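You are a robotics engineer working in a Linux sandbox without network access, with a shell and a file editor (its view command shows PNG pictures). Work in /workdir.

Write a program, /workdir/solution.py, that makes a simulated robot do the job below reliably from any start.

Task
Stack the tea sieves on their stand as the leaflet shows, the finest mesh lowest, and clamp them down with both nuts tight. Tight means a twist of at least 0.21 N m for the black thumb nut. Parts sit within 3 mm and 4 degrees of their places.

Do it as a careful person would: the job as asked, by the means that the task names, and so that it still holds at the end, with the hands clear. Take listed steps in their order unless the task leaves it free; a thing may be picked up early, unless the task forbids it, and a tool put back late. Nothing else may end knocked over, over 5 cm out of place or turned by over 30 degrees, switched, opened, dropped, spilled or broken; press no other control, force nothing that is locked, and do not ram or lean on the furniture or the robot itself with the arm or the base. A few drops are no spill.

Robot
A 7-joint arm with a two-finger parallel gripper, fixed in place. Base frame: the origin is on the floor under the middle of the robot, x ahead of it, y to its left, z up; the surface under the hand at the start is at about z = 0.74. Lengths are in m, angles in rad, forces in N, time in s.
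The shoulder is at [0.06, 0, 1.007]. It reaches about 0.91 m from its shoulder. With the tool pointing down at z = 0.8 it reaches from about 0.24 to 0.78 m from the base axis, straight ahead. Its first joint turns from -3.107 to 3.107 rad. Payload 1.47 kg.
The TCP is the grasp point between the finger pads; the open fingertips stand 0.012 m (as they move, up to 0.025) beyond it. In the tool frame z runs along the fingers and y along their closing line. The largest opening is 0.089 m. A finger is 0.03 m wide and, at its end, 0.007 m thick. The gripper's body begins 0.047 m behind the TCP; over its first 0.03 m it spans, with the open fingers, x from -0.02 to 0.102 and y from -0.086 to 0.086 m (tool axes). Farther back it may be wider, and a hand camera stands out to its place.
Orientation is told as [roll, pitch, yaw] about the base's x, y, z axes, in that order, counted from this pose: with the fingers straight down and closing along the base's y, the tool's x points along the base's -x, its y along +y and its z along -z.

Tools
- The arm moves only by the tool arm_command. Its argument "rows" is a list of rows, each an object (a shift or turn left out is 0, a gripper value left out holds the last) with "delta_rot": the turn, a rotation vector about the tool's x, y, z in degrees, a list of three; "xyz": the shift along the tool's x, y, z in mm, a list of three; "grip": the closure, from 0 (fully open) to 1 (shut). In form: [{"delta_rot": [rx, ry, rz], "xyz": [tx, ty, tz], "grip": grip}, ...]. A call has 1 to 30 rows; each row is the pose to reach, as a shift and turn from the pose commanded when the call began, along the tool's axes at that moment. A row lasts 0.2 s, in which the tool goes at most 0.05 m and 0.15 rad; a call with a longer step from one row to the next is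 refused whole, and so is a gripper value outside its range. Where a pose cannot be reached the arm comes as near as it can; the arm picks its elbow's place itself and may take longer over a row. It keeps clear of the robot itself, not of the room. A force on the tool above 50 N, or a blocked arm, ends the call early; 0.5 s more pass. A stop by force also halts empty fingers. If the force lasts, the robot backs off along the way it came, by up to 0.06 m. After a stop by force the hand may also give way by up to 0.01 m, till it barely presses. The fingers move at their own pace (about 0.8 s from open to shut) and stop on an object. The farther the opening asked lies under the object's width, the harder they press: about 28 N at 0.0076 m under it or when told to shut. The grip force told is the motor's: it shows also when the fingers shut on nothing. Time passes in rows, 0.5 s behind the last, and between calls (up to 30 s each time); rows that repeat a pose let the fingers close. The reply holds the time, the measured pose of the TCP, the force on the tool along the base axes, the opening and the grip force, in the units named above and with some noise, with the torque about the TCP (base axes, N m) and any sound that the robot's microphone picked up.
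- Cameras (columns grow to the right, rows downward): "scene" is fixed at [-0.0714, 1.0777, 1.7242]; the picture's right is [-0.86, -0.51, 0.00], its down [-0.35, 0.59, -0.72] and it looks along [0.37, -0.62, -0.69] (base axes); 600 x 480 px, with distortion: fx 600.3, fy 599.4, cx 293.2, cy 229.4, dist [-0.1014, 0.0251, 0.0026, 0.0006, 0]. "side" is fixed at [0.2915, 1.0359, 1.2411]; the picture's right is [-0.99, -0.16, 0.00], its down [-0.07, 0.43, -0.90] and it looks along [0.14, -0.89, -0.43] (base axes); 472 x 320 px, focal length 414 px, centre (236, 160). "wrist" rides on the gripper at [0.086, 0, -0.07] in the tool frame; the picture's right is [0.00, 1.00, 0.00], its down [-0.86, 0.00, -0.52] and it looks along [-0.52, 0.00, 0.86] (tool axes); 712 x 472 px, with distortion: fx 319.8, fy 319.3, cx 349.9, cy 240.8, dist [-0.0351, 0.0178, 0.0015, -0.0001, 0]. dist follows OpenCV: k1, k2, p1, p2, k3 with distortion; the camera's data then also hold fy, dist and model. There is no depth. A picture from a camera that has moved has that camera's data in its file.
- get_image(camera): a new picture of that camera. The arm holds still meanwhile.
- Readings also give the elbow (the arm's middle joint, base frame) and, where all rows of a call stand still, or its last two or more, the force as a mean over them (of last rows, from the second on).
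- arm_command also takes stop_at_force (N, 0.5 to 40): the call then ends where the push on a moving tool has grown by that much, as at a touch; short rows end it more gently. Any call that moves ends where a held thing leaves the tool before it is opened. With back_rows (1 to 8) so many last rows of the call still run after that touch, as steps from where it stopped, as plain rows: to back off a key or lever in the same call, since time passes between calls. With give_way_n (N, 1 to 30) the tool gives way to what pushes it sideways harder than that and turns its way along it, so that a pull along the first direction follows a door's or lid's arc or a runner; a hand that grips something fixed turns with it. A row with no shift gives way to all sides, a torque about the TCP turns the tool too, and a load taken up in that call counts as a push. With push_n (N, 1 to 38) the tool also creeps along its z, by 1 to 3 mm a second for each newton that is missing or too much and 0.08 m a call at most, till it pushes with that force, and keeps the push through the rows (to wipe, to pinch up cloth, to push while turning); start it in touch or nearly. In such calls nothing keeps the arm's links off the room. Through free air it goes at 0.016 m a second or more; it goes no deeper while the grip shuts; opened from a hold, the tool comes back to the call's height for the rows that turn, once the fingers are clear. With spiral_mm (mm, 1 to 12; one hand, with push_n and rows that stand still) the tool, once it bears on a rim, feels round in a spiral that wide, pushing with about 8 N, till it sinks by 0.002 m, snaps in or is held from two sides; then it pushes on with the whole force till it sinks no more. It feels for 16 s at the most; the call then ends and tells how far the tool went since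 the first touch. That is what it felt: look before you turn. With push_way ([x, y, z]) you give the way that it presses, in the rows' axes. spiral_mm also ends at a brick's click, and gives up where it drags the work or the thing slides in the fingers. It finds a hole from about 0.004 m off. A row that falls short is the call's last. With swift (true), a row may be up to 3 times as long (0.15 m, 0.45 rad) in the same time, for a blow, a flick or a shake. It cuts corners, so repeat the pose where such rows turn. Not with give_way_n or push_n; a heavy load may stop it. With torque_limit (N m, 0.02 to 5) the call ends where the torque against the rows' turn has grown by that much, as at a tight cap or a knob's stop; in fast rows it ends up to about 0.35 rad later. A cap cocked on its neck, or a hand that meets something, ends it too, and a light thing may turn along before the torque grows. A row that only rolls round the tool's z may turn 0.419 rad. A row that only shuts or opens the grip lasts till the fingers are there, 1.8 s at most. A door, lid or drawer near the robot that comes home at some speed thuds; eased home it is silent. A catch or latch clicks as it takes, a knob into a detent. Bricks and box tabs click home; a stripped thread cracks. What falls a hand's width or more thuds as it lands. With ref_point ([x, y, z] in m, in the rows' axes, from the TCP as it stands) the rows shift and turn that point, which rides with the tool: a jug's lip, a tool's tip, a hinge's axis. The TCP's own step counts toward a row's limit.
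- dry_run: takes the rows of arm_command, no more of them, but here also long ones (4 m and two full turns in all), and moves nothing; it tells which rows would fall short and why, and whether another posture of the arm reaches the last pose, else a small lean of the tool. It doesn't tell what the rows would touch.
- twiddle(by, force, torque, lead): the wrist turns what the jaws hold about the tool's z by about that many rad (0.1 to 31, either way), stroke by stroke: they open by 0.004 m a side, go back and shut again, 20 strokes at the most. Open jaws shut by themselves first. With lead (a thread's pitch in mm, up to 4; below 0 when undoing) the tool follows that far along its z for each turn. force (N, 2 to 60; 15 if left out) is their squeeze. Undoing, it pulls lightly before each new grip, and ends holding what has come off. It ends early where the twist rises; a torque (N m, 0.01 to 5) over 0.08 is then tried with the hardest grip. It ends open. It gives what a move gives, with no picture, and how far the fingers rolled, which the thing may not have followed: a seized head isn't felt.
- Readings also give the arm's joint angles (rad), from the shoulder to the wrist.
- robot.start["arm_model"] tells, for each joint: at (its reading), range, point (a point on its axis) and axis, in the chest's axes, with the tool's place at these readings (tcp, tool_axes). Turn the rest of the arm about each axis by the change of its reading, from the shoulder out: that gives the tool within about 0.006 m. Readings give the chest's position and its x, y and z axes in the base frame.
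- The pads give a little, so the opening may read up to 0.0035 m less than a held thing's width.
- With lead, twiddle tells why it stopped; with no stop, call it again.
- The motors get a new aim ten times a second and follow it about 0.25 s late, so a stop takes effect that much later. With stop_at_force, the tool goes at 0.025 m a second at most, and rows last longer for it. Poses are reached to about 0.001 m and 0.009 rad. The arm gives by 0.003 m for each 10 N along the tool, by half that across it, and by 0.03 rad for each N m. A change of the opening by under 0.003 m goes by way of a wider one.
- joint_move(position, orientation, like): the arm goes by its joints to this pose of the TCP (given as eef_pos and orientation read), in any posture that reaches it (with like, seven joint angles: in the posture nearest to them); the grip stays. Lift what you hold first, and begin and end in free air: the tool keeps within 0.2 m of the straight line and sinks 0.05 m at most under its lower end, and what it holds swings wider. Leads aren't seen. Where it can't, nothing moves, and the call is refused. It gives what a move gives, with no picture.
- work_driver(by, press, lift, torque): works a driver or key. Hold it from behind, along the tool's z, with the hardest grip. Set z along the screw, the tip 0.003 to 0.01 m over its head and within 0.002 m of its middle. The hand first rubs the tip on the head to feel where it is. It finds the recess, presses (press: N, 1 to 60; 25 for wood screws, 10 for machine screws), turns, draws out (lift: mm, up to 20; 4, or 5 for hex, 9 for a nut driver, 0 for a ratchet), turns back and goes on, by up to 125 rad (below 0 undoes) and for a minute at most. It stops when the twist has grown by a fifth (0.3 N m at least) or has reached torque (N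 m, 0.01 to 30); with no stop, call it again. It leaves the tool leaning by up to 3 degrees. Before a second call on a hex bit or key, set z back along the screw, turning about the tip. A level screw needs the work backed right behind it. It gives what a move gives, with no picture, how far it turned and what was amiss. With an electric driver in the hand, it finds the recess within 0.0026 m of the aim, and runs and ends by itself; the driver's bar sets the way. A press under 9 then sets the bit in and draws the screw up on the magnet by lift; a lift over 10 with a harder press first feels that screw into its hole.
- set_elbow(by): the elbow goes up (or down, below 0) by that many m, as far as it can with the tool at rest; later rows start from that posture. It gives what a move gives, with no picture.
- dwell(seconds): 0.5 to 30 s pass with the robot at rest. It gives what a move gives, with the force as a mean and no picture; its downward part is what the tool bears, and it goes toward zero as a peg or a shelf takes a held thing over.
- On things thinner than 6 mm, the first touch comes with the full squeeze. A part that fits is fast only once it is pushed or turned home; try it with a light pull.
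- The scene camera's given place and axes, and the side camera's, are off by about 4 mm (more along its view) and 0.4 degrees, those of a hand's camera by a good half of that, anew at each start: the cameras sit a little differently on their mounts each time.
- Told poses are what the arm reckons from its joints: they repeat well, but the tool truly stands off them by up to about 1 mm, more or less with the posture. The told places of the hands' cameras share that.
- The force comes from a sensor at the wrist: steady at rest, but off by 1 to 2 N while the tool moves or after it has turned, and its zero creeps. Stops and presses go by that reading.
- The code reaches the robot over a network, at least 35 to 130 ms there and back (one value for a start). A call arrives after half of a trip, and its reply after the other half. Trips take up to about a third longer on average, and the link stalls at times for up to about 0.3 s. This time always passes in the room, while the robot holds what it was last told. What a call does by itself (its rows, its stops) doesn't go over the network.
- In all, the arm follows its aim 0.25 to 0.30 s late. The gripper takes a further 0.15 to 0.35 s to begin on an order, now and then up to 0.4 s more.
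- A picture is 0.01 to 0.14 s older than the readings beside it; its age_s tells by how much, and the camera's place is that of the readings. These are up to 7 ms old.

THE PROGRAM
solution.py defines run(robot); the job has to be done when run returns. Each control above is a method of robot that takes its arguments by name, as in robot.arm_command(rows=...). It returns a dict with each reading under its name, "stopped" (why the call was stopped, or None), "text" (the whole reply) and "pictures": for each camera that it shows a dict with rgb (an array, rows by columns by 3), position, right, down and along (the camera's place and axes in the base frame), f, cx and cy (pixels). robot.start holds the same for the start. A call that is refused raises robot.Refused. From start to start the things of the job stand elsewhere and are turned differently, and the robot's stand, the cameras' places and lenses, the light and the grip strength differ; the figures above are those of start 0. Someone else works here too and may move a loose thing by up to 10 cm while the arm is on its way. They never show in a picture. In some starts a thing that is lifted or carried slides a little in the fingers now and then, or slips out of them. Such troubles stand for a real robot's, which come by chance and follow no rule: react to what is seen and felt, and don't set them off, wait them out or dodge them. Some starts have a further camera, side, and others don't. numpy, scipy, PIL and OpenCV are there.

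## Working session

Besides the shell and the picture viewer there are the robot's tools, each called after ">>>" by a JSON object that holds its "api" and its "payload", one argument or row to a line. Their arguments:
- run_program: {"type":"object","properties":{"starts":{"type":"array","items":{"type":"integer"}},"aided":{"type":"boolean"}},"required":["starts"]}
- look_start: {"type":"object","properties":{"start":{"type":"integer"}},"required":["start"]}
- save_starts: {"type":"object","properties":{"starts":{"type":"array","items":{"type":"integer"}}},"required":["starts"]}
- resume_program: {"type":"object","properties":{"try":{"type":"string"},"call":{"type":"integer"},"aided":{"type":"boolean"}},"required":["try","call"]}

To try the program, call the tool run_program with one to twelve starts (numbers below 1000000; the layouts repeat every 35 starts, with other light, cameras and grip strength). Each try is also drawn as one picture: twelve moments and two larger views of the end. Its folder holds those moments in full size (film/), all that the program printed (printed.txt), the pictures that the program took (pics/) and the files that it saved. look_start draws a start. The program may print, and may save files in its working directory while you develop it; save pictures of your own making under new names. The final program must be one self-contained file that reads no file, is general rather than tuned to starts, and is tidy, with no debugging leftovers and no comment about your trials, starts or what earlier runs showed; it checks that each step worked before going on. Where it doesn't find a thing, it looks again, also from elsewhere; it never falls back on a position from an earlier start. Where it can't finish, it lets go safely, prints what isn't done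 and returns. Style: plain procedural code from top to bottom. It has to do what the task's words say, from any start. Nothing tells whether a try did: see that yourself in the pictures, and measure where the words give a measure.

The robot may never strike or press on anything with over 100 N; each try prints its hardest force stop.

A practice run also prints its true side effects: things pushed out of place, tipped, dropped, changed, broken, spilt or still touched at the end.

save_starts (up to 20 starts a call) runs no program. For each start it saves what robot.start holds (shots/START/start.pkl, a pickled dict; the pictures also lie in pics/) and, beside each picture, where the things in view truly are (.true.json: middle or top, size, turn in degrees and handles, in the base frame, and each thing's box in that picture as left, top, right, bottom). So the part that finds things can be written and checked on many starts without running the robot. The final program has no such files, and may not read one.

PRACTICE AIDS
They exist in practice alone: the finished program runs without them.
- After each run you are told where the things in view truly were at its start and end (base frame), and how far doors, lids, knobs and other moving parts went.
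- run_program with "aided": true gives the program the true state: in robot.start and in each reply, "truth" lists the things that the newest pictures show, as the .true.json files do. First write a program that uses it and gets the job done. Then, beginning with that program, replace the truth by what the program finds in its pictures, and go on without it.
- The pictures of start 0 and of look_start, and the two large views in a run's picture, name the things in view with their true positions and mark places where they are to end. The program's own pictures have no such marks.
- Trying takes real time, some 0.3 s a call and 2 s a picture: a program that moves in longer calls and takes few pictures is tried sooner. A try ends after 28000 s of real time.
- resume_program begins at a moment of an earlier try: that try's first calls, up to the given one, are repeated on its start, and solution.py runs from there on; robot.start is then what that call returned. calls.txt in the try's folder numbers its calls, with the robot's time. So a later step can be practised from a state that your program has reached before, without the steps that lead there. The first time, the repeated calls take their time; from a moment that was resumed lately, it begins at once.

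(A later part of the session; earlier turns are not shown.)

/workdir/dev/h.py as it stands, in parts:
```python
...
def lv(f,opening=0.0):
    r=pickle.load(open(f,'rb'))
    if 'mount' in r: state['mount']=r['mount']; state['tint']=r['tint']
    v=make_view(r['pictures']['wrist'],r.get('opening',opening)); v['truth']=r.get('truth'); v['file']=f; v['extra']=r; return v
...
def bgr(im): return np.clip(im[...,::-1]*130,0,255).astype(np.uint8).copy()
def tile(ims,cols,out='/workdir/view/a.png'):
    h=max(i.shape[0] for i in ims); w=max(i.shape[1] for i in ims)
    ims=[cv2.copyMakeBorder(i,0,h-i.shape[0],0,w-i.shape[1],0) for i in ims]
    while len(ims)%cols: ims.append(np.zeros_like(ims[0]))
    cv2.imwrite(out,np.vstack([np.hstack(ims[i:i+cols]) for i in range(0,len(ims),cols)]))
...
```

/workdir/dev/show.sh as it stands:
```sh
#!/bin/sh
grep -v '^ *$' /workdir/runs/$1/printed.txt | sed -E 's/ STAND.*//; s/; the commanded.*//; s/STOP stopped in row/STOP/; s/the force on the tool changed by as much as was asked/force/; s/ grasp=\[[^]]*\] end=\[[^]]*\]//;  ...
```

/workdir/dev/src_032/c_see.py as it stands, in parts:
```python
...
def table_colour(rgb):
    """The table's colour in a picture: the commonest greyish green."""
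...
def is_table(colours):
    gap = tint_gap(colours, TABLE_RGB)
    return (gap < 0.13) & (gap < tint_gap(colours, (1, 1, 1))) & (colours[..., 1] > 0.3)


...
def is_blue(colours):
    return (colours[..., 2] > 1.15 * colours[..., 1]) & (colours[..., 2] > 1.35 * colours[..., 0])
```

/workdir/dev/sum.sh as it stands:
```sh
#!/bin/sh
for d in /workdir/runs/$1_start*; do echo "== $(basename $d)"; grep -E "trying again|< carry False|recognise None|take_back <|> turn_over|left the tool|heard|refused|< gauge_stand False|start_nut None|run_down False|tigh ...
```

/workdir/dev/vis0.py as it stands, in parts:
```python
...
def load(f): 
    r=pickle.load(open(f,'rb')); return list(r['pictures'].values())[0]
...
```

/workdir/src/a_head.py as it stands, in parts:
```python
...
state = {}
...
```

>>> {"api": "run_program", "payload": {
  "starts": [35,36,37,39,40,41,42,43],
  "aided": true
}}

```text
start 35: the program ran to its end; ended at 644 s after 329 calls; force stops 0; side effects: none; picture: runs/040_start35/film.png
truly, at the start (base frame, m): sieve stand middle [0.487, 0.111, 0.836], turned -91.0 degrees; sieve pan middle [0.567, -0.23, 0.754], turned 120.0 degrees; black test sieve middle [0.343, 0.286, 0.754], turned 168.0 degrees; yellow test sieve middle [0.324, -0.092, 0.754], turned -99.0 degrees; green test sieve middle [0.494, 0.476, 0.754], turned 14.0 degrees; blue test sieve middle [0.525, -0.07, 0.754], turned -68.0 degrees; red test sieve middle [0.484, 0.315, 0.754], turned 82.0 degrees; sieve lid middle [0.318, 0.425, 0.752], turned -83.0 degrees; clamp bar middle [0.342, 0.099, 0.754], turned 101.0 degrees; black thumb nut middle [0.353, -0.273, 0.75], turned 149.0 degrees; black thumb nut middle [0.438, -0.227, 0.75], turned -12.0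 degrees
truly, at the end (base frame, m): sieve stand middle [0.487, 0.111, 0.836], turned -91.0 degrees; sieve pan middle [0.487, 0.111, 0.77], turned 179.0 degrees; black test sieve middle [0.486, 0.111, 0.792], turned 123.0 degrees; yellow test sieve middle [0.487, 0.111, 0.814], turned -51.0 degrees; green test sieve middle [0.488, 0.111, 0.836], turned -31.0 degrees; blue test sieve middle [0.488, 0.112, 0.858], turned 73.0 degrees; red test sieve middle [0.488, 0.112, 0.88], turned 36.0 degrees; sieve lid middle [0.487, 0.112, 0.9], turned -133.0 degrees; clamp bar middle [0.487, 0.11, 0.911], turned 89.0 degrees; black thumb nut middle [0.488, 0.177, 0.935], turned -45.0 degrees; black thumb nut middle [0.486, 0.045, 0.935], turned -139.0 degrees

start 36: the program ran to its end; ended at 683 s after 347 calls; force stops 0; side effects: none; picture: runs/040_start36/film.png
truly, at the start (base frame, m): sieve stand middle [0.444, 0.359, 0.836], turned -33.0 degrees; sieve pan middle [0.704, 0.263, 0.754], turned 140.0 degrees; black test sieve middle [0.213, 0.388, 0.754], turned -134.0 degrees; yellow test sieve middle [0.526, 0.178, 0.754], turned 118.0 degrees; green test sieve middle [0.218, 0.638, 0.754], turned -145.0 degrees; blue test sieve middle [0.681, 0.045, 0.754], turned -31.0 degrees; red test sieve middle [0.338, 0.552, 0.754], turned 130.0 degrees; sieve lid middle [0.068, 0.546, 0.752], turned 58.0 degrees; clamp bar middle [0.347, 0.252, 0.754], turned 154.0 degrees; black thumb nut middle [0.449, 0.112, 0.75], turned -34.0 degrees; black thumb nut middle [0.501, 0.032, 0.75], turned -151.0 degrees
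truly, at the end (base frame, m): sieve stand middle [0.444, 0.359, 0.836], turned -33.0 degrees; sieve pan middle [0.444, 0.359, 0.77], turned 174.0 degrees; black test sieve middle [0.444, 0.358, 0.792], turned -178.0 degrees; yellow test sieve middle [0.444, 0.358, 0.814], turned 178.0 degrees; green test sieve middle [0.445, 0.358, 0.836], turned 171.0 degrees; blue test sieve middle [0.444, 0.359, 0.858], turned 29.0 degrees; red test sieve middle [0.444, 0.359, 0.88], turned 114.0 degrees; sieve lid middle [0.443, 0.359, 0.9], turned 15.0 degrees; clamp bar middle [0.444, 0.359, 0.911], turned 147.0 degrees; black thumb nut middle [0.499, 0.323, 0.935], turned 137.0 degrees; black thumb nut middle [0.389, 0.395, 0.935], turned -17.0 degrees

start 37: the program ran to its end; ended at 594 s after 311 calls; force stops 0; side effects: none; picture: runs/040_start37/film.png
truly, at the start (base frame, m): sieve stand middle [0.527, 0.343, 0.836], turned -45.0 degrees; sieve pan middle [0.78, 0.13, 0.754], turned -25.0 degrees; black test sieve middle [0.293, 0.357, 0.754], turned -134.0 degrees; yellow test sieve middle [0.582, 0.169, 0.754], turned 43.0 degrees; green test sieve middle [0.307, 0.628, 0.754], turned -151.0 degrees; blue test sieve middle [0.712, 0.307, 0.754], turned 129.0 degrees; red test sieve middle [0.421, 0.515, 0.754], turned 125.0 degrees; sieve lid middle [0.16, 0.534, 0.752], turned 2.0 degrees; clamp bar middle [0.407, 0.265, 0.754], turned 174.0 degrees; black thumb nut middle [0.67, 0.061, 0.75], turned -49.0 degrees; black thumb nut middle [0.622, 0.014, 0.75], turned 43.0 degrees
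truly, at the end (base frame, m): sieve stand middle [0.526, 0.343, 0.836], turned -45.0 degrees; sieve pan middle [0.526, 0.343, 0.77], turned 6.0 degrees; black test sieve middle [0.525, 0.342, 0.792], turned -162.0 degrees; yellow test sieve middle [0.524, 0.341, 0.814], turned 73.0 degrees; green test sieve middle [0.524, 0.341, 0.836], turned 150.0 degrees; blue test sieve middle [0.523, 0.342, 0.858], turned 114.0 degrees; red test sieve middle [0.523, 0.342, 0.88], turned 127.0 degrees; sieve lid middle [0.523, 0.343, 0.9], turned -57.0 degrees; clamp bar middle [0.526, 0.343, 0.911], turned 135.0 degrees; black thumb nut middle [0.573, 0.297, 0.935], turned 180.0 degrees; black thumb nut middle [0.48, 0.39, 0.935], turned 168.0 degrees

start 39: the program ran to its end; ended at 176 s after 107 calls; force stops 0; side effects: none; picture: runs/040_start39/film.png
truly, at the start (base frame, m): sieve stand middle [0.38, 0.351, 0.836], turned -40.0 degrees; sieve pan middle [0.597, 0.109, 0.754], turned 141.0 degrees; black test sieve middle [0.185, 0.29, 0.754], turned 168.0 degrees; yellow test sieve middle [0.436, 0.147, 0.754], turned 135.0 degrees; green test sieve middle [0.192, 0.619, 0.754], turned 107.0 degrees; blue test sieve middle [0.582, 0.308, 0.754], turned 114.0 degrees; red test sieve middle [0.271, 0.495, 0.754], turned -133.0 degrees; sieve lid middle [0.075, 0.513, 0.752], turned 116.0 degrees; clamp bar middle [0.303, 0.195, 0.754], turned 85.0 degrees; black thumb nut middle [0.56, -0.049, 0.75], turned -163.0 degrees; black thumb nut middle [0.731, 0.149, 0.75], turned -1.0 degrees
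truly, at the end (base frame, m): sieve stand middle [0.38, 0.351, 0.836], turned -40.0 degrees; sieve pan middle [0.379, 0.352, 0.77], turned -174.0 degrees; black test sieve middle [0.185, 0.29, 0.754], turned 168.0 degrees; yellow test sieve middle [0.436, 0.147, 0.754], turned 135.0 degrees; green test sieve middle [0.192, 0.619, 0.754], turned 107.0 degrees; blue test sieve middle [0.582, 0.308, 0.754], turned 114.0 degrees; red test sieve middle [0.271, 0.495, 0.754], turned -133.0 degrees; sieve lid middle [0.075, 0.513, 0.752], turned 116.0 degrees; clamp bar middle [0.303, 0.195, 0.754], turned 85.0 degrees; black thumb nut middle [0.56, -0.049, 0.75], turned -163.0 degrees; black thumb nut middle [0.731, 0.149, 0.75], turned -1.0 degrees

start 40: the program ran to its end; ended at 605 s after 319 calls; force stops 0; side effects: none; picture: runs/040_start40/film.png
truly, at the start (base frame, m): sieve stand middle [0.43, 0.392, 0.836], turned -48.0 degrees; sieve pan middle [0.757, 0.177, 0.754], turned 98.0 degrees; black test sieve middle [0.228, 0.442, 0.754], turned -74.0 degrees; yellow test sieve middle [0.488, 0.182, 0.754], turned 56.0 degrees; green test sieve middle [0.226, 0.676, 0.754], turned -59.0 degrees; blue test sieve middle [0.583, 0.288, 0.754], turned -33.0 degrees; red test sieve middle [0.344, 0.561, 0.754], turned 120.0 degrees; sieve lid middle [0.083, 0.591, 0.752], turned -78.0 degrees; clamp bar middle [0.311, 0.296, 0.754], turned -93.0 degrees; black thumb nut middle [0.58, 0.044, 0.75], turned -96.0 degrees; black thumb nut middle [0.696, 0.019, 0.75], turned -147.0 degrees
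truly, at the end (base frame, m): sieve stand middle [0.43, 0.392, 0.836], turned -49.0 degrees; sieve pan middle [0.43, 0.391, 0.77], turned 145.0 degrees; black test sieve middle [0.43, 0.391, 0.792], turned -106.0 degrees; yellow test sieve middle [0.429, 0.391, 0.814], turned 85.0 degrees; green test sieve middle [0.43, 0.391, 0.836], turned -90.0 degrees; blue test sieve middle [0.429, 0.392, 0.858], turned -20.0 degrees; red test sieve middle [0.428, 0.393, 0.88], turned 106.0 degrees; sieve lid middle [0.428, 0.393, 0.9], turned -123.0 degrees; clamp bar middle [0.43, 0.392, 0.911], turned -49.0 degrees; black thumb nut middle [0.386, 0.442, 0.935], turned 45.0 degrees; black thumb nut middle [0.473, 0.343, 0.935], turned 79.0 degrees

start 41: the program ran to its end; ended at 640 s after 332 calls; force stops 0; side effects: none; picture: runs/040_start41/film.png
truly, at the start (base frame, m): sieve stand middle [0.32, 0.487, 0.836], turned -45.0 degrees; sieve pan middle [0.45, 0.359, 0.754], turned -47.0 degrees; black test sieve middle [0.083, 0.542, 0.754], turned -75.0 degrees; yellow test sieve middle [0.384, 0.15, 0.754], turned 175.0 degrees; green test sieve middle [0.125, 0.776, 0.754], turned -98.0 degrees; blue test sieve middle [0.523, 0.516, 0.754], turned -101.0 degrees; red test sieve middle [0.23, 0.679, 0.754], turned 131.0 degrees; sieve lid middle [-0.031, 0.659, 0.752], turned -72.0 degrees; clamp bar middle [0.26, 0.289, 0.754], turned -78.0 degrees; black thumb nut middle [0.581, 0.282, 0.75], turned 17.0 degrees; black thumb nut middle [0.519, 0.266, 0.75], turned 30.0 degrees
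truly, at the end (base frame, m): sieve stand middle [0.32, 0.487, 0.836], turned -45.0 degrees; sieve pan middle [0.32, 0.487, 0.77], turned -18.0 degrees; black test sieve middle [0.321, 0.486, 0.792], turned -120.0 degrees; yellow test sieve middle [0.321, 0.485, 0.814], turned -125.0 degrees; green test sieve middle [0.32, 0.487, 0.836], turned -144.0 degrees; blue test sieve middle [0.321, 0.487, 0.858], turned -86.0 degrees; red test sieve middle [0.32, 0.488, 0.88], turned 115.0 degrees; sieve lid middle [0.32, 0.489, 0.9], turned -102.0 degrees; clamp bar middle [0.321, 0.488, 0.911], turned -45.0 degrees; black thumb nut middle [0.367, 0.441, 0.935], turned -30.0 degrees; black thumb nut middle [0.274, 0.534, 0.935], turned -158.0 degrees

start 42: the program ran to its end; ended at 890 s after 450 calls; force stops 0; side effects: none; picture: runs/040_start42/film.png
truly, at the start (base frame, m): sieve stand middle [0.543, 0.023, 0.836], turned 172.0 degrees; sieve pan middle [0.578, -0.275, 0.754], turned -70.0 degrees; black test sieve middle [0.38, 0.178, 0.754], turned -79.0 degrees; yellow test sieve middle [0.398, -0.22, 0.754], turned -120.0 degrees; green test sieve middle [0.611, 0.344, 0.754], turned 14.0 degrees; blue test sieve middle [0.685, -0.131, 0.754], turned 99.0 degrees; red test sieve middle [0.587, 0.185, 0.754], turned 79.0 degrees; sieve lid middle [0.377, 0.355, 0.752], turned -103.0 degrees; clamp bar middle [0.321, -0.04, 0.754], turned -82.0 degrees; black thumb nut middle [0.576, -0.416, 0.75], turned 22.0 degrees; black thumb nut middle [0.402, 0.001, 0.75], turned -7.0 degrees
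truly, at the end (base frame, m): sieve stand middle [0.543, 0.023, 0.836], turned 172.0 degrees; sieve pan middle [0.544, 0.022, 0.77], turned -26.0 degrees; black test sieve middle [0.544, 0.023, 0.792], turned -63.0 degrees; yellow test sieve middle [0.544, 0.022, 0.814], turned -124.0 degrees; green test sieve middle [0.544, 0.023, 0.836], turned -16.0 degrees; blue test sieve middle [0.543, 0.023, 0.858], turned 121.0 degrees; red test sieve middle [0.543, 0.022, 0.88], turned 65.0 degrees; sieve lid middle [0.543, 0.023, 0.9], turned -134.0 degrees; clamp bar middle [0.542, 0.023, 0.911], turned 173.0 degrees; black thumb nut middle [0.608, 0.014, 0.935], turned -126.0 degrees; black thumb nut middle [0.477, 0.032, 0.935], turned 104.0 degrees; sieve leaflet middle [0.822, 0.253, 0.873], turned -92.0 degrees; travel set leaflet middle [0.891, -0.205, 0.873], turned 90.0 degrees

start 43: the program ran to its end; ended at 614 s after 315 calls; force stops 0; side effects: none; picture: runs/040_start43/film.png
truly, at the start (base frame, m): sieve stand middle [0.451, 0.376, 0.836], turned -34.0 degrees; sieve pan middle [0.763, 0.236, 0.754], turned 12.0 degrees; black test sieve middle [0.325, 0.235, 0.754], turned 133.0 degrees; yellow test sieve middle [0.609, 0.084, 0.754], turned 139.0 degrees; green test sieve middle [0.183, 0.662, 0.754], turned -18.0 degrees; blue test sieve middle [0.629, 0.307, 0.754], turned 142.0 degrees; red test sieve middle [0.317, 0.533, 0.754], turned 152.0 degrees; sieve lid middle [0.114, 0.535, 0.752], turned -134.0 degrees; clamp bar middle [0.435, 0.241, 0.754], turned 135.0 degrees; black thumb nut middle [0.425, 0.108, 0.75], turned 107.0 degrees; black thumb nut middle [0.401, 0.164, 0.75], turned -114.0 degrees
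truly, at the end (base frame, m): sieve stand middle [0.451, 0.375, 0.836], turned -34.0 degrees; sieve pan middle [0.45, 0.375, 0.77], turned 41.0 degrees; black test sieve middle [0.451, 0.375, 0.792], turned 133.0 degrees; yellow test sieve middle [0.451, 0.375, 0.814], turned -161.0 degrees; green test sieve middle [0.451, 0.374, 0.836], turned -62.0 degrees; blue test sieve middle [0.451, 0.375, 0.858], turned 156.0 degrees; red test sieve middle [0.451, 0.375, 0.88], turned 137.0 degrees; sieve lid middle [0.45, 0.375, 0.9], turned -179.0 degrees; clamp bar middle [0.451, 0.376, 0.911], turned 146.0 degrees; black thumb nut middle [0.396, 0.412, 0.935], turned -110.0 degrees; black thumb nut middle [0.506, 0.338, 0.935], turned 3.0 degrees; travel set leaflet middle [0.846, 0.486, 0.873], turned 135.0 degrees
```

```bash
cd /workdir; dev/sum.sh 040; dev/show.sh 040_start39 | sed -n '/> survey/,$p' | grep -v -E "^#[0-9]+ (t=|image)" | head -90
```

```text
== 040_start35
< carry False  cpu=0.1
The blue isn't in its place yet; trying again.
< search <blue [ 0.3328 -0.0365  0.768 ] yaw=0.0 tilt=0.0 sh=0.89> TRUE [[0.335, -0.038, 0.754] yaw=41.0 tilt=0]
== 040_start36
< recognise None TRUE [[0.159, 0.554, 0.752] yaw=60.0 tilt=0]
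< search <lid [0.1581 0.5525 0.764 ] yaw=0.0 tilt=0.0 sh=1.00> TRUE [[0.159, 0.554, 0.752] yaw=60.0 tilt=0]
== 040_start37
== 040_start39
< search <black [0.4311 0.1464 0.7564] yaw=-0.4 tilt=8.7 sh=0.75> TRUE [[0.185, 0.29, 0.754] yaw=168.0 tilt=0]
< recognise None TRUE [[0.185, 0.29, 0.754] yaw=168.0 tilt=0]
< search <black [0.4313 0.1464 0.7562] yaw=-0.4 tilt=9.4 sh=0.74> TRUE [[0.185, 0.29, 0.754] yaw=168.0 tilt=0]
< recognise None TRUE [[0.185, 0.29, 0.754] yaw=168.0 tilt=0]
< search None TRUE [[0.185, 0.29, 0.754] yaw=168.0 tilt=0]
Not done: black, yellow, green, blue, red, lid, bar, first nut, second nut, tightening
== 040_start40
== 040_start41
< is_seated False TRUE [[0.321, 0.485, 0.836] yaw=-144.0 tilt=0]
The green isn't in its place yet; trying again.
== 040_start42
#104 t=164.0 arm_c 14  pos=[ 0.5294 -0.1752  0.8158] w=0.0000 g=23 STOP stopped in row 13: the held thing left the tool
< carry False  cpu=0.0
The blue isn't in its place yet; trying again.
< search <blue [ 0.6057 -0.1274  0.768 ] yaw=0.0 tilt=0.0 sh=1.00> TRUE [[0.605, -0.127, 0.754] yaw=108.0 tilt=0]
#147 t=252.1 arm_c 10  pos=[ 0.5328 -0.1702  0.8167] w=0.0000 g=23 STOP stopped in row 8: the held thing left the tool
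< carry False  cpu=0.0
The blue isn't in its place yet; trying again.
< search <blue [ 0.6041 -0.1372  0.768 ] yaw=0.0 tilt=0.0 sh=0.73> TRUE [[0.604, -0.137, 0.754] yaw=107.0 tilt=0]
#221 t=374.1 arm_c 17  pos=[ 0.4231 -0.0954  0.8195] w=0.0000 g=23 STOP stopped in row 11: the held thing left the tool
< carry False  cpu=0.0
The bar isn't in its place yet; trying again.
< search <bar on its side [ 0.348 -0.079  0.762] yaw=-69.6 tilt=0.0 sh=0.86> TRUE [[0.357, -0.076, 0.751] yaw=-69.0 tilt=90]
> turn_over  <plan bar on its side pinch=[0.041 0.023 1.571] grasp=[ 0.3846 -0.1104  0.77   -0.6844] end=[ 0.4424 -0.3221  0.812  -1.5708] seat=False cost=0.57>
< carry False  cpu=0.0
The bar isn't in its place yet; trying again.
< search <bar upside down [ 0.4209 -0.2841  0.75  ] yaw=140.2 tilt=0.0 sh=0.88> TRUE 
> turn_over  <plan bar upside down pinch=[0 0 0] grasp=[ 0.4213 -0.2854  0.766   0.0249] end=[ 0.4424 -0.3221  0.808  -1.5708] seat=False cost=0.52>
< carry False  cpu=0.1
The bar isn't in its place yet; trying again.
< search <bar [ 0.4399 -0.3262  0.768 ] yaw=49.4 tilt=0.0 sh=1.00> TRUE [[0.439, -0.326, 0.754] yaw=-130.0 tilt=0]
< make_plan None  cpu=0.5
< search <nut [0.4014 0.0013 0.761 ] yaw=-9.1 tilt=0.0 sh=1.00> TRUE [[0.608, 0.014, 0.936] yaw=103.0 tilt=0] [[0.402, 0.001, 0.75] yaw=-7.0 tilt=0]
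< make_plan None  cpu=0.5
< search <nut [0.4016 0.0014 0.761 ] yaw=-8.1 tilt=0.0 sh=0.92> TRUE [[0.608, 0.014, 0.936] yaw=103.0 tilt=0] [[0.402, 0.001, 0.75] yaw=-7.0 tilt=0]
== 040_start43
> survey  0.55 0.396990832021847
< survey False None TRUE [[0.38, 0.351, 0.836] yaw=-40.0 tilt=0]
cpu=1.0
> survey  0.42 0.2
< survey True <stand [0.3766 0.3535 0.933 ] yaw=139.6 tilt=0.0 sh=0.73> TRUE [[0.38, 0.351, 0.836] yaw=-40.0 tilt=0]
<pan [0.5945 0.1114 0.768 ] yaw=0.0 tilt=0.0 sh=0.97>
<green [0.1887 0.6187 0.768 ] yaw=0.0 tilt=0.0 sh=0.93>
<red [0.2681 0.4958 0.768 ] yaw=0.0 tilt=0.0 sh=0.85>
<yellow [0.4345 0.1504 0.768 ] yaw=0.0 tilt=0.0 sh=0.76> cpu=6.4
> stack  pan
> gauge_stand 
< gauge_stand True <stand [0.3793 0.3523 0.933 ] yaw=139.5 tilt=0.0 sh=0.78> TRUE [[0.38, 0.351, 0.836] yaw=-40.0 tilt=0] cpu=0.2
> pick_up  pan 0
< make_plan <plan pan pinch=[0.    0.049 0.   ] seat=True cost=1.14>
< recognise <pan [0.5962 0.1103 0.768 ] yaw=0.0 tilt=0.0 sh=1.00> TRUE [[0.597, 0.109, 0.754] yaw=141.0 tilt=0]
< pick_up <plan pan pinch=[0.    0.049 0.   ] seat=True cost=1.14>
> carry  <plan pan pinch=[0.    0.049 0.   ] seat=True cost=1.14>
< in_hand <pan [-0.0006  0.0495  0.0069] yaw=0.0 tilt=0.9 sh=0.88> world=[0.2986 0.2566 0.8086] TRUE [[0.298, 0.256, 0.795] yaw=-174.0 tilt=0]
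< carry True
> lower_in  <plan pan pinch=[0.    0.049 0.   ] seat=True cost=1.14>
< track_stand True share=0.58 <stand [0.3793 0.3523 0.933 ] yaw=139.5 tilt=0.0 sh=0.78> TRUE [[0.38, 0.351, 0.836] yaw=-40.0 tilt=0] cpu=0.0
< in_hand <pan [-0.0004  0.0495  0.0068] yaw=0.0 tilt=0.8 sh=0.98> world=[0.3803 0.3527 0.8066] TRUE [[0.38, 0.352, 0.793] yaw=-174.0 tilt=0]
> centre  [-0.0004  0.0495  0.0068] [0.3793 0.3523 0.784 ]
< centre None
< lower_in None
> check_seat  pan 0.0016
< track_stand True share=0.75 <stand [0.3791 0.3519 0.933 ] yaw=139.5 tilt=0.0 sh=0.75> TRUE [[0.38, 0.351, 0.836] yaw=-40.0 tilt=0] cpu=0.0
< on_stack <pan [0.3786 0.3526 0.7836] yaw=139.5 tilt=0.8 sh=0.97> TRUE [[0.379, 0.352, 0.77] yaw=-174.0 tilt=0]
< is_seated True TRUE [[0.379, 0.352, 0.77] yaw=-174.0 tilt=0]
< check_seat True <stand [0.3791 0.3519 0.933 ] yaw=139.5 tilt=0.0 sh=0.75> TRUE [[0.38, 0.351, 0.836] yaw=-40.0 tilt=0] cpu=0.1
< stack True
> stack  black
> pick_up  black 0
> search  black
> survey  0.55 1.034376477730287
< survey False <stand [0.3791 0.3519 0.933 ] yaw=139.5 tilt=0.0 sh=0.75> TRUE [[0.38, 0.351, 0.836] yaw=-40.0 tilt=0]
<lid [0.0716 0.5122 0.764 ] yaw=0.0 tilt=0.0 sh=1.00>
<yellow [0.4334 0.147  0.768 ] yaw=0.0 tilt=0.0 sh=0.94>
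<green [0.1889 0.6185 0.768 ] yaw=0.0 tilt=0.0 sh=0.92>
<red [0.2649 0.4956 0.7623] yaw=-0.0 tilt=4.2 sh=0.81> cpu=6.2
> survey  0.42 0.834376477730287
< survey False <stand [0.3791 0.3519 0.933 ] yaw=139.5 tilt=0.0 sh=0.75> TRUE [[0.38, 0.351, 0.836] yaw=-40.0 tilt=0]
<lid [0.0723 0.5123 0.764 ] yaw=0.0 tilt=0.0 sh=1.00>
<red [0.2683 0.4949 0.768 ] yaw=0.0 tilt=0.0 sh=0.93>
<green [0.189  0.6193 0.768 ] yaw=0.0 tilt=0.0 sh=0.93>
<black [0.4311 0.1464 0.7564] yaw=-0.4 tilt=8.7 sh=0.75> cpu=5.9
< search <black [0.4311 0.1464 0.7564] yaw=-0.4 tilt=8.7 sh=0.75> TRUE [[0.185, 0.29, 0.754] yaw=168.0 tilt=0]
< make_plan <plan black pinch=[0.    0.049 0.   ] seat=True cost=1.16>
< recognise None TRUE [[0.185, 0.29, 0.754] yaw=168.0 tilt=0]
> search  black
> survey  0.55 1.034376477730287
< survey False <stand [0.3791 0.3519 0.933 ] yaw=139.5 tilt=0.0 sh=0.75> TRUE [[0.38, 0.351, 0.836] yaw=-40.0 tilt=0]
<lid [0.0719 0.5124 0.764 ] yaw=0.0 tilt=0.0 sh=1.00>
<yellow [0.4332 0.1472 0.768 ] yaw=0.0 tilt=0.0 sh=0.96>
<green [0.1893 0.6186 0.768 ] yaw=0.0 tilt=0.0 sh=0.90>
<red [0.2645 0.4956 0.7612] yaw=-0.1 tilt=4.1 sh=0.82> cpu=4.1
> survey  0.42 0.834376477730287
< survey False <stand [0.3791 0.3519 0.933 ] yaw=139.5 tilt=0.0 sh=0.75> TRUE [[0.38, 0.351, 0.836] yaw=-40.0 tilt=0]
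<lid [0.0724 0.5125 0.764 ] yaw=0.0 tilt=0.0 sh=1.00>
<red [0.2683 0.4948 0.768 ] yaw=0.0 tilt=0.0 sh=0.94>
<green [0.1889 0.619  0.768 ] yaw=0.0 tilt=0.0 sh=0.90>
<black [0.4313 0.1464 0.7562] yaw=-0.4 tilt=9.4 sh=0.74> cpu=4.9
< search <black [0.4313 0.1464 0.7562] yaw=-0.4 tilt=9.4 sh=0.74> TRUE [[0.185, 0.29, 0.754] yaw=168.0 tilt=0]
< make_plan <plan black pinch=[0.    0.049 0.   ] seat=True cost=1.16>
< recognise None TRUE [[0.185, 0.29, 0.754] yaw=168.0 tilt=0]
> search  black
> survey  0.55 1.034376477730287
< survey False <stand [0.3791 0.3519 0.933 ] yaw=139.5 tilt=0.0 sh=0.75> TRUE [[0.38, 0.351, 0.836] yaw=-40.0 tilt=0]
<lid [0.0722 0.5124 0.764 ] yaw=0.0 tilt=0.0 sh=1.00>
<yellow [0.4331 0.1475 0.768 ] yaw=0.0 tilt=0.0 sh=0.94>
<green [0.1895 0.6187 0.768 ] yaw=0.0 tilt=0.0 sh=0.88>
<red [0.2647 0.4959 0.7616] yaw=-0.0 tilt=3.7 sh=0.81> cpu=4.3
> survey  0.42 0.834376477730287
< survey False <stand [0.3791 0.3519 0.933 ] yaw=139.5 tilt=0.0 sh=0.75> TRUE [[0.38, 0.351, 0.836] yaw=-40.0 tilt=0]
<green [0.1886 0.6193 0.768 ] yaw=0.0 tilt=0.0 sh=0.93>
<red [0.268 0.495 0.768] yaw=0.0 tilt=0.0 sh=0.92>
<lid [0.0722 0.5124 0.764 ] yaw=0.0 tilt=0.0 sh=1.00>
<yellow [0.4331 0.1475 0.768 ] yaw=0.0 tilt=0.0 sh=0.94> cpu=4.4
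< search None TRUE [[0.185, 0.29, 0.754] yaw=168.0 tilt=0]
< pick_up None
< stack False
Not done: black, yellow, green, blue, red, lid, bar, first nut, second nut, tightening
END clock 175.4
```

```bash
cd /workdir; dev/show.sh 040_start37 | sed -n '/> stack  bar/,$p' | awk '/> run_down/{skip=1} /< run_down/{skip=0} !skip' | head -150
```

```text
> stack  bar
> gauge_stand 
#146 t=222.9 arm_c 2  pos=[0.526  0.3429 1.0591] w=0.0395 g=0 F=[ 0.2  0.3 -0.1] Mz=-0.010 j7=-1.801  
#147 t=229.0 joint 0  pos=[0.5241 0.3729 1.0595] w=0.0395 g=0 F=[ 0.2  0.3 -0.2] Mz=-0.010 j7=2.164  
#148 t=230.2 arm_c 3  pos=[0.5231 0.3731 0.9852] w=0.0000 g=17 F=[ 0.2  0.3 -0.2] Mz=0.000 j7=2.164  
#149 image
#150 t=236.4 arm_c 28  pos=[0.5281 0.3134 0.9849] w=0.0000 g=17 F=[-0.1  0.3 -0.1] Mz=0.000 j7=-0.976  
#151 image
< gauge_stand True <stand [0.526  0.3433 0.933 ] yaw=134.9 tilt=0.0 sh=0.73> TRUE [[0.527, 0.343, 0.836] yaw=-45.0 tilt=0] cpu=0.2
> pick_up  bar 0
< make_plan <plan bar pinch=[0 0 0] seat=True cost=0.28>
#152 t=238.1 arm_c 2  pos=[0.5277 0.3132 1.0599] w=0.0000 g=17 F=[ 0.   0.1 -0.7] Mz=0.000 j7=-0.983  
#153 t=240.5 joint 0  pos=[0.4227 0.263  1.0601] w=0.0000 g=17 F=[ 0.1  0.1 -0.1] Mz=0.000 j7=-2.377  
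#154 t=242.3 arm_c 6  pos=[0.423  0.2624 0.8368] w=0.0400 g=0 F=[0.1 0.1 0.1] Mz=0.000 j7=-2.374  
#155 image
< recognise <bar [0.4062 0.2644 0.768 ] yaw=173.5 tilt=0.0 sh=1.00> TRUE [[0.407, 0.265, 0.754] yaw=174.0 tilt=0]
#156 t=243.3 arm_c 1  pos=[0.4061 0.2644 0.8032] w=0.0400 g=0 F=[ 0.1  0.1 -0.1] Mz=0.000 j7=-2.365  
#157 t=245.3 arm_c 7 {'stop_at_force': 6} pos=[0.4061 0.2645 0.777 ] w=0.0400 g=0 F=[-0.1  0.1  0.1] Mz=0.010 j7=-2.36  
#158 t=246.5 arm_c 1  pos=[0.406  0.2645 0.777 ] w=0.0221 g=21 F=[-0.1  0.1  0. ] Mz=-0.010 j7=-2.358  
< pick_up <plan bar pinch=[0 0 0] seat=True cost=0.28>
> carry  <plan bar pinch=[0 0 0] seat=True cost=0.28>
#159 t=249.1 arm_c 10  pos=[0.4021 0.2198 0.819 ] w=0.0221 g=21 F=[ 0.1  0.2 -1.5] Mz=0.010 j7=-1.789  
#160 image
< in_hand <bar [-0.0008  0.0001  0.0096] yaw=0.3 tilt=0.4 sh=0.98> world=[0.4024 0.2197 0.8093] TRUE [[0.403, 0.22, 0.796] yaw=135.0 tilt=0]
#161 t=251.8 arm_c 9  pos=[0.5259 0.3437 0.9687] w=0.0221 g=21 F=[-0.3  0.1 -1.5] Mz=0.010 j7=-1.728  
< carry True
> lower_in  <plan bar pinch=[0 0 0] seat=True cost=0.28>
#162 image
< track_stand True share=0.39 <stand [0.526  0.3433 0.933 ] yaw=134.9 tilt=0.0 sh=0.73> TRUE [[0.527, 0.343, 0.836] yaw=-45.0 tilt=0] cpu=0.0
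< in_hand <bar [-0.0006  0.      0.0091] yaw=0.3 tilt=0.3 sh=0.86> world=[0.526  0.3432 0.9591] TRUE [[0.527, 0.343, 0.945] yaw=135.0 tilt=0]
#163 t=252.9 arm_c 2  pos=[0.5253 0.344  0.9548] w=0.0221 g=21 F=[-0.3 -0.4 -1.7] Mz=0.010 j7=-1.726  
#164 t=256.5 arm_c 15 {'stop_at_force': 5} pos=[0.5258 0.3441 0.9342] w=0.0221 g=21 F=[-0.5 -0.1  1.9] Mz=-0.020 j7=-1.723  
#165 t=257.5 arm_c 2  pos=[0.5257 0.344  0.9346] w=0.0221 g=21 F=[ 0.1  0.  -0.8] Mz=0.000 j7=-1.726  
> centre  [-0.0006  0.      0.0091] [0.526  0.3433 0.925 ]
< centre None
< lower_in None
#166 t=258.7 arm_c 1  pos=[0.5258 0.344  0.9348] w=0.0400 g=0 F=[-0.1 -0.1  0.5] Mz=0.000 j7=-1.726  
#167 t=259.9 arm_c 3  pos=[0.5257 0.3439 0.9849] w=0.0400 g=0 F=[0.2 0.2 0.2] Mz=0.000 j7=-1.724  
> check_seat  bar 0.0016
#168 image
< track_stand True share=0.65 <stand [0.526  0.3433 0.933 ] yaw=134.9 tilt=0.0 sh=0.73> TRUE [[0.527, 0.343, 0.836] yaw=-45.0 tilt=0] cpu=0.0
< on_stack <bar [0.5257 0.3435 0.9232] yaw=134.8 tilt=1.0 sh=0.81> TRUE [[0.526, 0.344, 0.911] yaw=135.0 tilt=0]
< is_seated True TRUE [[0.526, 0.344, 0.911] yaw=135.0 tilt=0]
< check_seat True <stand [0.526  0.3433 0.933 ] yaw=134.9 tilt=0.0 sh=0.73> TRUE [[0.527, 0.343, 0.836] yaw=-45.0 tilt=0] cpu=0.1
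< stack True
> screw_on  -1
> gauge_stand 
#169 t=261.1 arm_c 2  pos=[0.5253 0.3439 1.0591] w=0.0400 g=0 F=[-0.2  0.2 -0.4] Mz=0.010 j7=-1.721  
#170 t=266.2 joint 0  pos=[0.523  0.3736 1.06  ] w=0.0400 g=0 F=[ 0.1 -0.1 -0.3] Mz=0.000 j7=2.155  
#171 t=267.4 arm_c 3  pos=[0.5229 0.3733 0.9842] w=0.0000 g=15 F=[ 0.1 -0.2  0.1] Mz=0.000 j7=2.155  
#172 image
#173 t=273.7 arm_c 28  pos=[0.5278 0.3137 0.9852] w=0.0000 g=16 F=[ 0.2 -0.2 -0.1] Mz=-0.010 j7=-0.986  
#174 image
< gauge_stand True <stand [0.5261 0.3437 0.933 ] yaw=135.1 tilt=0.0 sh=0.73> TRUE [[0.527, 0.343, 0.836] yaw=-45.0 tilt=0] cpu=0.2
> pick_up  nut -1
< make_plan <plan nut pinch=[0 0 0] seat=True cost=0.44>
#175 t=275.4 arm_c 2  pos=[0.5277 0.3135 1.0589] w=0.0000 g=16 F=[-0.4 -0.2 -1. ] Mz=-0.010 j7=-0.991  
#176 t=276.8 joint 0  pos=[0.6601 0.0428 1.0604] w=0.0000 g=16 F=[ 0.   0.  -0.4] Mz=0.000 j7=-1.138  
#177 t=278.9 arm_c 7  pos=[0.6596 0.0445 0.8292] w=0.0437 g=0 F=[-0.4  0.   0. ] Mz=0.000 j7=-1.129  
#178 image
< recognise <nut [0.6686 0.0612 0.761 ] yaw=11.1 tilt=0.0 sh=0.95> TRUE [[0.67, 0.061, 0.75] yaw=-49.0 tilt=0] [[0.622, 0.014, 0.75] yaw=43.0 tilt=0]
#179 t=280.0 arm_c 1  pos=[0.668  0.0617 0.7951] w=0.0437 g=0 F=[-0.2  0.1 -0.2] Mz=0.010 j7=-1.124  
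#180 t=282.0 arm_c 7 {'stop_at_force': 6} pos=[0.6686 0.0614 0.7695] w=0.0437 g=0 F=[ 0.2 -0.1  0.1] Mz=-0.010 j7=-1.122  
#181 t=283.2 arm_c 1  pos=[0.6685 0.0614 0.7694] w=0.0268 g=21 F=[0.1 0.2 0.4] Mz=-0.010 j7=-1.122  
< pick_up <plan nut pinch=[0 0 0] seat=True cost=0.44>
> carry  <plan nut pinch=[0 0 0] seat=True cost=0.44>
#182 t=288.2 arm_c 22  pos=[0.4493 0.1732 0.811 ] w=0.0268 g=21 F=[0.4 0.  0.2] Mz=0.000 j7=-1.656  
#183 image
< in_hand <nut [-0.0002 -0.      0.0086] yaw=0.0 tilt=0.2 sh=1.00> world=[0.4493 0.1732 0.8022] TRUE [[0.45, 0.174, 0.792] yaw=1.0 tilt=0] [[0.622, 0.014, 0.75] yaw=43.0 tilt=0]
#184 t=290.7 arm_c 9  pos=[0.5726 0.2969 0.9839] w=0.0268 g=21 F=[ 0.2 -0.1 -0.2] Mz=-0.010 j7=-1.508  
< carry True
> start_nut  <plan nut pinch=[0 0 0] seat=True cost=0.44>
> aim_nut  <plan nut pinch=[0 0 0] seat=True cost=0.44>
#185 image
< in_hand <nut [-0.0003  0.      0.0087] yaw=-0.0 tilt=0.4 sh=1.00> world=[0.5725 0.2967 0.9753] TRUE [[0.573, 0.298, 0.966] yaw=1.0 tilt=0] [[0.622, 0.014, 0.75] yaw=43.0 tilt=0]
< aim_nut (array([0.5729, 0.296 , 0.933 ]), array([-0.0003,  0.    ,  0.0297]))
#186 t=291.9 arm_c 2  pos=[0.5722 0.2958 0.9663] w=0.0268 g=21 F=[ 0.1 -0.1  0.1] Mz=-0.010 j7=-1.504  
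> centre  [-0.0003  0.      0.0297] [0.5729 0.296  0.933 ]
#187 t=292.9 arm_c 2  pos=[0.5723 0.296  0.9665] w=0.0268 g=21 F=[ 0.2 -0.1 -0.1] Mz=-0.010 j7=-1.504  
< centre None
#188 t=294.6 arm_c 8 {'stop_at_force': 4} pos=[0.5734 0.2958 0.9609] w=0.0268 g=21 F=[ 0.2 -0.1 -0.2] Mz=-0.010 j7=-1.504 STOP 6: force
#189 t=297.6 arm_c 11 {'push_n': 5} pos=[0.5733 0.2966 0.9601] w=0.0268 g=21 F=[-1.5 -0.3  5.1] Mz=0.020 j7=2.515  
#190 t=299.6 arm_c 7 {'stop_at_force': 5} pos=[0.5733 0.2966 0.9601] w=0.0268 g=21 F=[ 1.8  3.2 -2.5] Mz=-0.020 j7=2.513  
< start_nut [0.5735 0.2962 0.9605]
#191 image
PEEK start_nut [0.527 0.343] -45.0 -1, 0| -1,-1|  0, 0| -1, 0| -2, 0| -2, 1| -1, 1| -1, 1| [(0.941, 122.0), (0.75, 43.0)]
< run_down True
#217 image
PEEK run_down [0.527 0.343] -45.0 -1, 0| -1,-1|  0, 0| -1, 0| -2, 0| -2, 1| -1, 1| -1, 1| [(0.936, 71.0), (0.75, 43.0)]
#218 t=352.8 arm_c 1  pos=[0.5735 0.2963 0.9527] w=0.0439 g=0 F=[-0.1 -0.1 -0.3] Mz=-0.010 j7=2.36  
#219 t=354.0 arm_c 3  pos=[0.5734 0.2967 1.0033] w=0.0439 g=0 F=[ 0.1  0.  -0.2] Mz=0.010 j7=2.365  
< screw_on True
> screw_on  1
> gauge_stand 
#220 t=355.1 arm_c 2  pos=[0.5732 0.2963 1.0564] w=0.0439 g=0 F=[-0.2  0.2 -0.3] Mz=0.000 j7=2.368  
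#221 t=356.2 joint 0  pos=[0.5237 0.3739 1.0606] w=0.0439 g=0 F=[ 0.2 -0.5 -0.3] Mz=0.000 j7=2.159  
#222 t=357.9 arm_c 3  pos=[0.5232 0.3734 0.9856] w=0.0000 g=17 F=[-0.1 -0.1 -0.4] Mz=0.000 j7=2.168  
#223 image
#224 t=364.2 arm_c 28  pos=[0.5286 0.3135 0.985 ] w=0.0000 g=16 F=[-0.3 -0.3 -0.3] Mz=-0.010 j7=-0.981  
#225 image
< gauge_stand True <stand [0.5263 0.3443 0.933 ] yaw=135.4 tilt=0.0 sh=0.77> TRUE [[0.527, 0.343, 0.836] yaw=-45.0 tilt=0] cpu=0.1
> pick_up  nut 1
< make_plan <plan nut pinch=[0 0 0] seat=True cost=0.36>
#226 t=365.7 arm_c 2  pos=[0.528  0.3137 1.0594] w=0.0000 g=17 F=[-0.3 -0.1 -0.6] Mz=0.000 j7=-0.988  
#227 t=367.5 joint 0  pos=[ 0.6235 -0.0043  1.0601] w=0.0000 g=17 F=[-0.3  0.  -0.3] Mz=0.000 j7=-1.778  
#228 t=369.5 arm_c 7  pos=[ 0.6229 -0.0038  0.8292] w=0.0437 g=0 F=[-0.1  0.   0.1] Mz=0.000 j7=-1.77  
#229 image
< recognise <nut [0.6211 0.0133 0.761 ] yaw=-16.2 tilt=0.0 sh=0.89> TRUE [[0.573, 0.296, 0.936] yaw=71.0 tilt=0] [[0.622, 0.014, 0.75] yaw=43.0 tilt=0]
#230 t=370.9 arm_c 1  pos=[0.6204 0.0135 0.7951] w=0.0437 g=0 F=[-0.1 -0.1 -0.3] Mz=0.010 j7=-1.768  
#231 t=372.9 arm_c 7 {'stop_at_force': 6} pos=[0.6209 0.0136 0.7691] w=0.0437 g=0 F=[ 0.2 -0.1 -0.2] Mz=-0.010 j7=-1.765  
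#232 t=374.9 arm_c 1  pos=[0.6207 0.0135 0.7692] w=0.0268 g=21 F=[ 0.2 -0.1  0.2] Mz=-0.010 j7=-1.765  
< pick_up <plan nut pinch=[0 0 0] seat=True cost=0.36>
> carry  <plan nut pinch=[0 0 0] seat=True cost=0.36>
#233 t=381.5 arm_c 30  pos=[0.3566 0.2656 0.8109] w=0.0268 g=21 F=[ 0.  -0.1 -0.1] Mz=-0.010 j7=-1.6  
#234 t=382.3 arm_c 1  pos=[0.3569 0.2654 0.8108] w=0.0268 g=21 F=[ 0.3  0.  -0.2] Mz=-0.010 j7=-1.6  
#235 image
< in_hand <nut [-0.0005 -0.      0.0084] yaw=0.0 tilt=0.2 sh=1.00> world=[0.3568 0.2654 0.8024] TRUE [[0.573, 0.296, 0.936] yaw=71.0 tilt=0] [[0.357, 0.266, 0.792] yaw=74.0 tilt=0]
#236 t=384.8 arm_c 9  pos=[0.4794 0.3906 0.9835] w=0.0268 g=21 F=[ 0.3 -0.1 -0.3] Mz=-0.010 j7=-1.501  
< carry True
> start_nut  <plan nut pinch=[0 0 0] seat=True cost=0.36>
> aim_nut  <plan nut pinch=[0 0 0] seat=True cost=0.36>
#237 image
< in_hand <nut [-0.0008 -0.0001  0.0087] yaw=0.0 tilt=0.3 sh=1.00> world=[0.4792 0.39   0.9745] TRUE [[0.573, 0.296, 0.936] yaw=71.0 tilt=0] [[0.479, 0.391, 0.965] yaw=74.0 tilt=0]
< aim_nut (array([0.4792, 0.3893, 0.933 ]), array([-0.0008, -0.0001,  0.0297]))
#238 t=385.9 arm_c 2  pos=[0.4787 0.3894 0.9664] w=0.0268 g=21 F=[ 0.2 -0.1  0.2] Mz=-0.010 j7=-1.499  
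> centre  [-0.0008 -0.0001  0.0297] [0.4792 0.3893 0.933 ]
#239 t=386.9 arm_c 2  pos=[0.4785 0.3907 0.9662] w=0.0268 g=21 F=[ 0.1 -0.3 -0.1] Mz=-0.010 j7=-1.497  
#240 t=388.1 arm_c 2  pos=[0.4789 0.3894 0.9661] w=0.0268 g=21 F=[ 0.4  0.2 -0.1] Mz=0.000 j7=-1.499  
#241 t=389.1 arm_c 2  pos=[0.4787 0.3905 0.9663] w=0.0268 g=21 F=[ 0.1  0.  -0.2] Mz=-0.010 j7=-1.497  
#242 t=390.1 arm_c 2  pos=[0.4787 0.3905 0.9663] w=0.0268 g=21 F=[ 0.1  0.  -0.2] Mz=-0.010 j7=-1.497  
< centre None
#243 t=391.8 arm_c 8 {'stop_at_force': 4} pos=[0.4795 0.3897 0.9608] w=0.0268 g=21 F=[ 3.8  2.  -3.6] Mz=0.020 j7=-1.494 STOP 6: force
#244 t=395.0 arm_c 11 {'push_n': 5} pos=[0.4792 0.3896 0.9598] w=0.0268 g=21 F=[2.3 1.2 5. ] Mz=0.030 j7=2.566  
#245 t=396.9 arm_c 7 {'stop_at_force': 5} pos=[0.4792 0.3896 0.9598] w=0.0268 g=21 F=[0.6 0.1 0.2] Mz=-0.020 j7=2.569 STOP 7: force
< start_nut [0.4798 0.3897 0.9603]
#246 image
PEEK start_nut [0.526 0.343] -45.0  0, 0| -1,-1| -2,-2| -2,-2| -3,-1| -3,-1| -2,-1|  0, 0| [(0.936, 71.0), (0.941, -166.0)]
< run_down True
#272 image
PEEK run_down [0.526 0.343] -45.0  0, 0| -1,-1| -2,-2| -2,-2| -3,-1| -3,-1| -2,-1|  0, 0| [(0.936, 71.0), (0.936, 145.0)]
#273 t=456.7 arm_c 1  pos=[0.4796 0.39   0.9567] w=0.0439 g=0 F=[-0.4  0.  -0.6] Mz=0.000 j7=2.396  
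#274 t=457.9 arm_c 3  pos=[0.4795 0.3902 1.0065] w=0.0439 g=0 F=[-0.3  0.  -0.3] Mz=0.000 j7=2.4  
< screw_on True
> tighten 
#275 t=465.1 arm_c 29  pos=[0.4795 0.3905 0.9733] w=0.0439 g=0 F=[-0.3 -0.3 -0.3] Mz=0.000 j7=-0.717  
#276 t=466.7 arm_c 5 {'stop_at_force': 6} pos=[0.4794 0.3906 0.9553] w=0.0439 g=0 F=[ 0.   0.2 -0.2] Mz=0.000 j7=-0.726  
< reach_nut True
ROLLED 5.009 4
#277 t=493.9 twidd 0 {'by': 10.0, 'torque': 0.25, 'lead': 1.25} pos=[0.4786 0.3899 0.9538] w=0.0411 g=0 F=[-0.1  0.1 -0.4] Mz=0.010 j7=0.646 STOP the twist at the wrist rose to the torque asked for 
#278 t=497.0 arm_c 12  pos=[0.5738 0.296  0.9718] w=0.0439 g=0 F=[-0.1 -0.1 -0.6] Mz=0.000 j7=-0.744  
```

```bash
cd /workdir/dev; ls ../runs/040_start39/v0[0-3]*.pkl | tr '\n' ' '; python - <<'E'
from h import *
fs=sorted(glob.glob('../runs/040_start39/v*.pkl'))[:12]
ims=[]
for f in fs[:6]:
    r=pickle.load(open(f,'rb')); v=lv(f); print(f,r['tint'],state['tint'],table_colour(v['rgb'].astype(np.float32)))
    ims.append(cv2.resize(v['rgb'][...,::-1],None,fx=0.7,fy=0.7,interpolation=cv2.INTER_AREA))
    m=bgr(v['img']); m[is_table(v['img'])]=(0,255,0); m[is_blue(v['img'])]=(255,0,0)
    ims.append(cv2.resize(m,None,fx=0.7,fy=0.7,interpolation=cv2.INTER_AREA))
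tile(ims,4)
E
```

```text
../runs/040_start39/v002.pkl ../runs/040_start39/v005.pkl ../runs/040_start39/v007.pkl ../runs/040_start39/v009.pkl ../runs/040_start39/v011.pkl ../runs/040_start39/v013.pkl ../runs/040_start39/v015.pkl ../runs/040_start39/v017.pkl ../runs/040_start39/v019.pkl ../runs/040_start39/v021.pkl ../runs/040_start39/v024.pkl ../runs/040_start39/v026.pkl ../runs/040_start39/v030.pkl ../runs/040_start39/v035.pkl ../runs/040_start39/v037.pkl ../runs/040_start39/v002.pkl [0.82 1.   0.89] [0.82 1.   0.89] [ 99.0534 120.7969 107.5092]
../runs/040_start39/v005.pkl [0.82 1.   0.89] [0.82 1.   0.89] [104.3706 127.2812 113.2803]
../runs/040_start39/v007.pkl [0.82 1.   0.89] [0.82 1.   0.89] [107.6378 131.2656 116.8264]
../runs/040_start39/v009.pkl [0.82 1.   0.89] [0.82 1.   0.89] [104.5244 127.4688 113.4472]
../runs/040_start39/v011.pkl [0.82 1.   0.89] [0.82 1.   0.89] [101.7312 124.0625 110.4156]
../runs/040_start39/v013.pkl [0.82 1.   0.89] [0.82 1.   0.89] [ 96.0809 117.1719 104.283 ]
```

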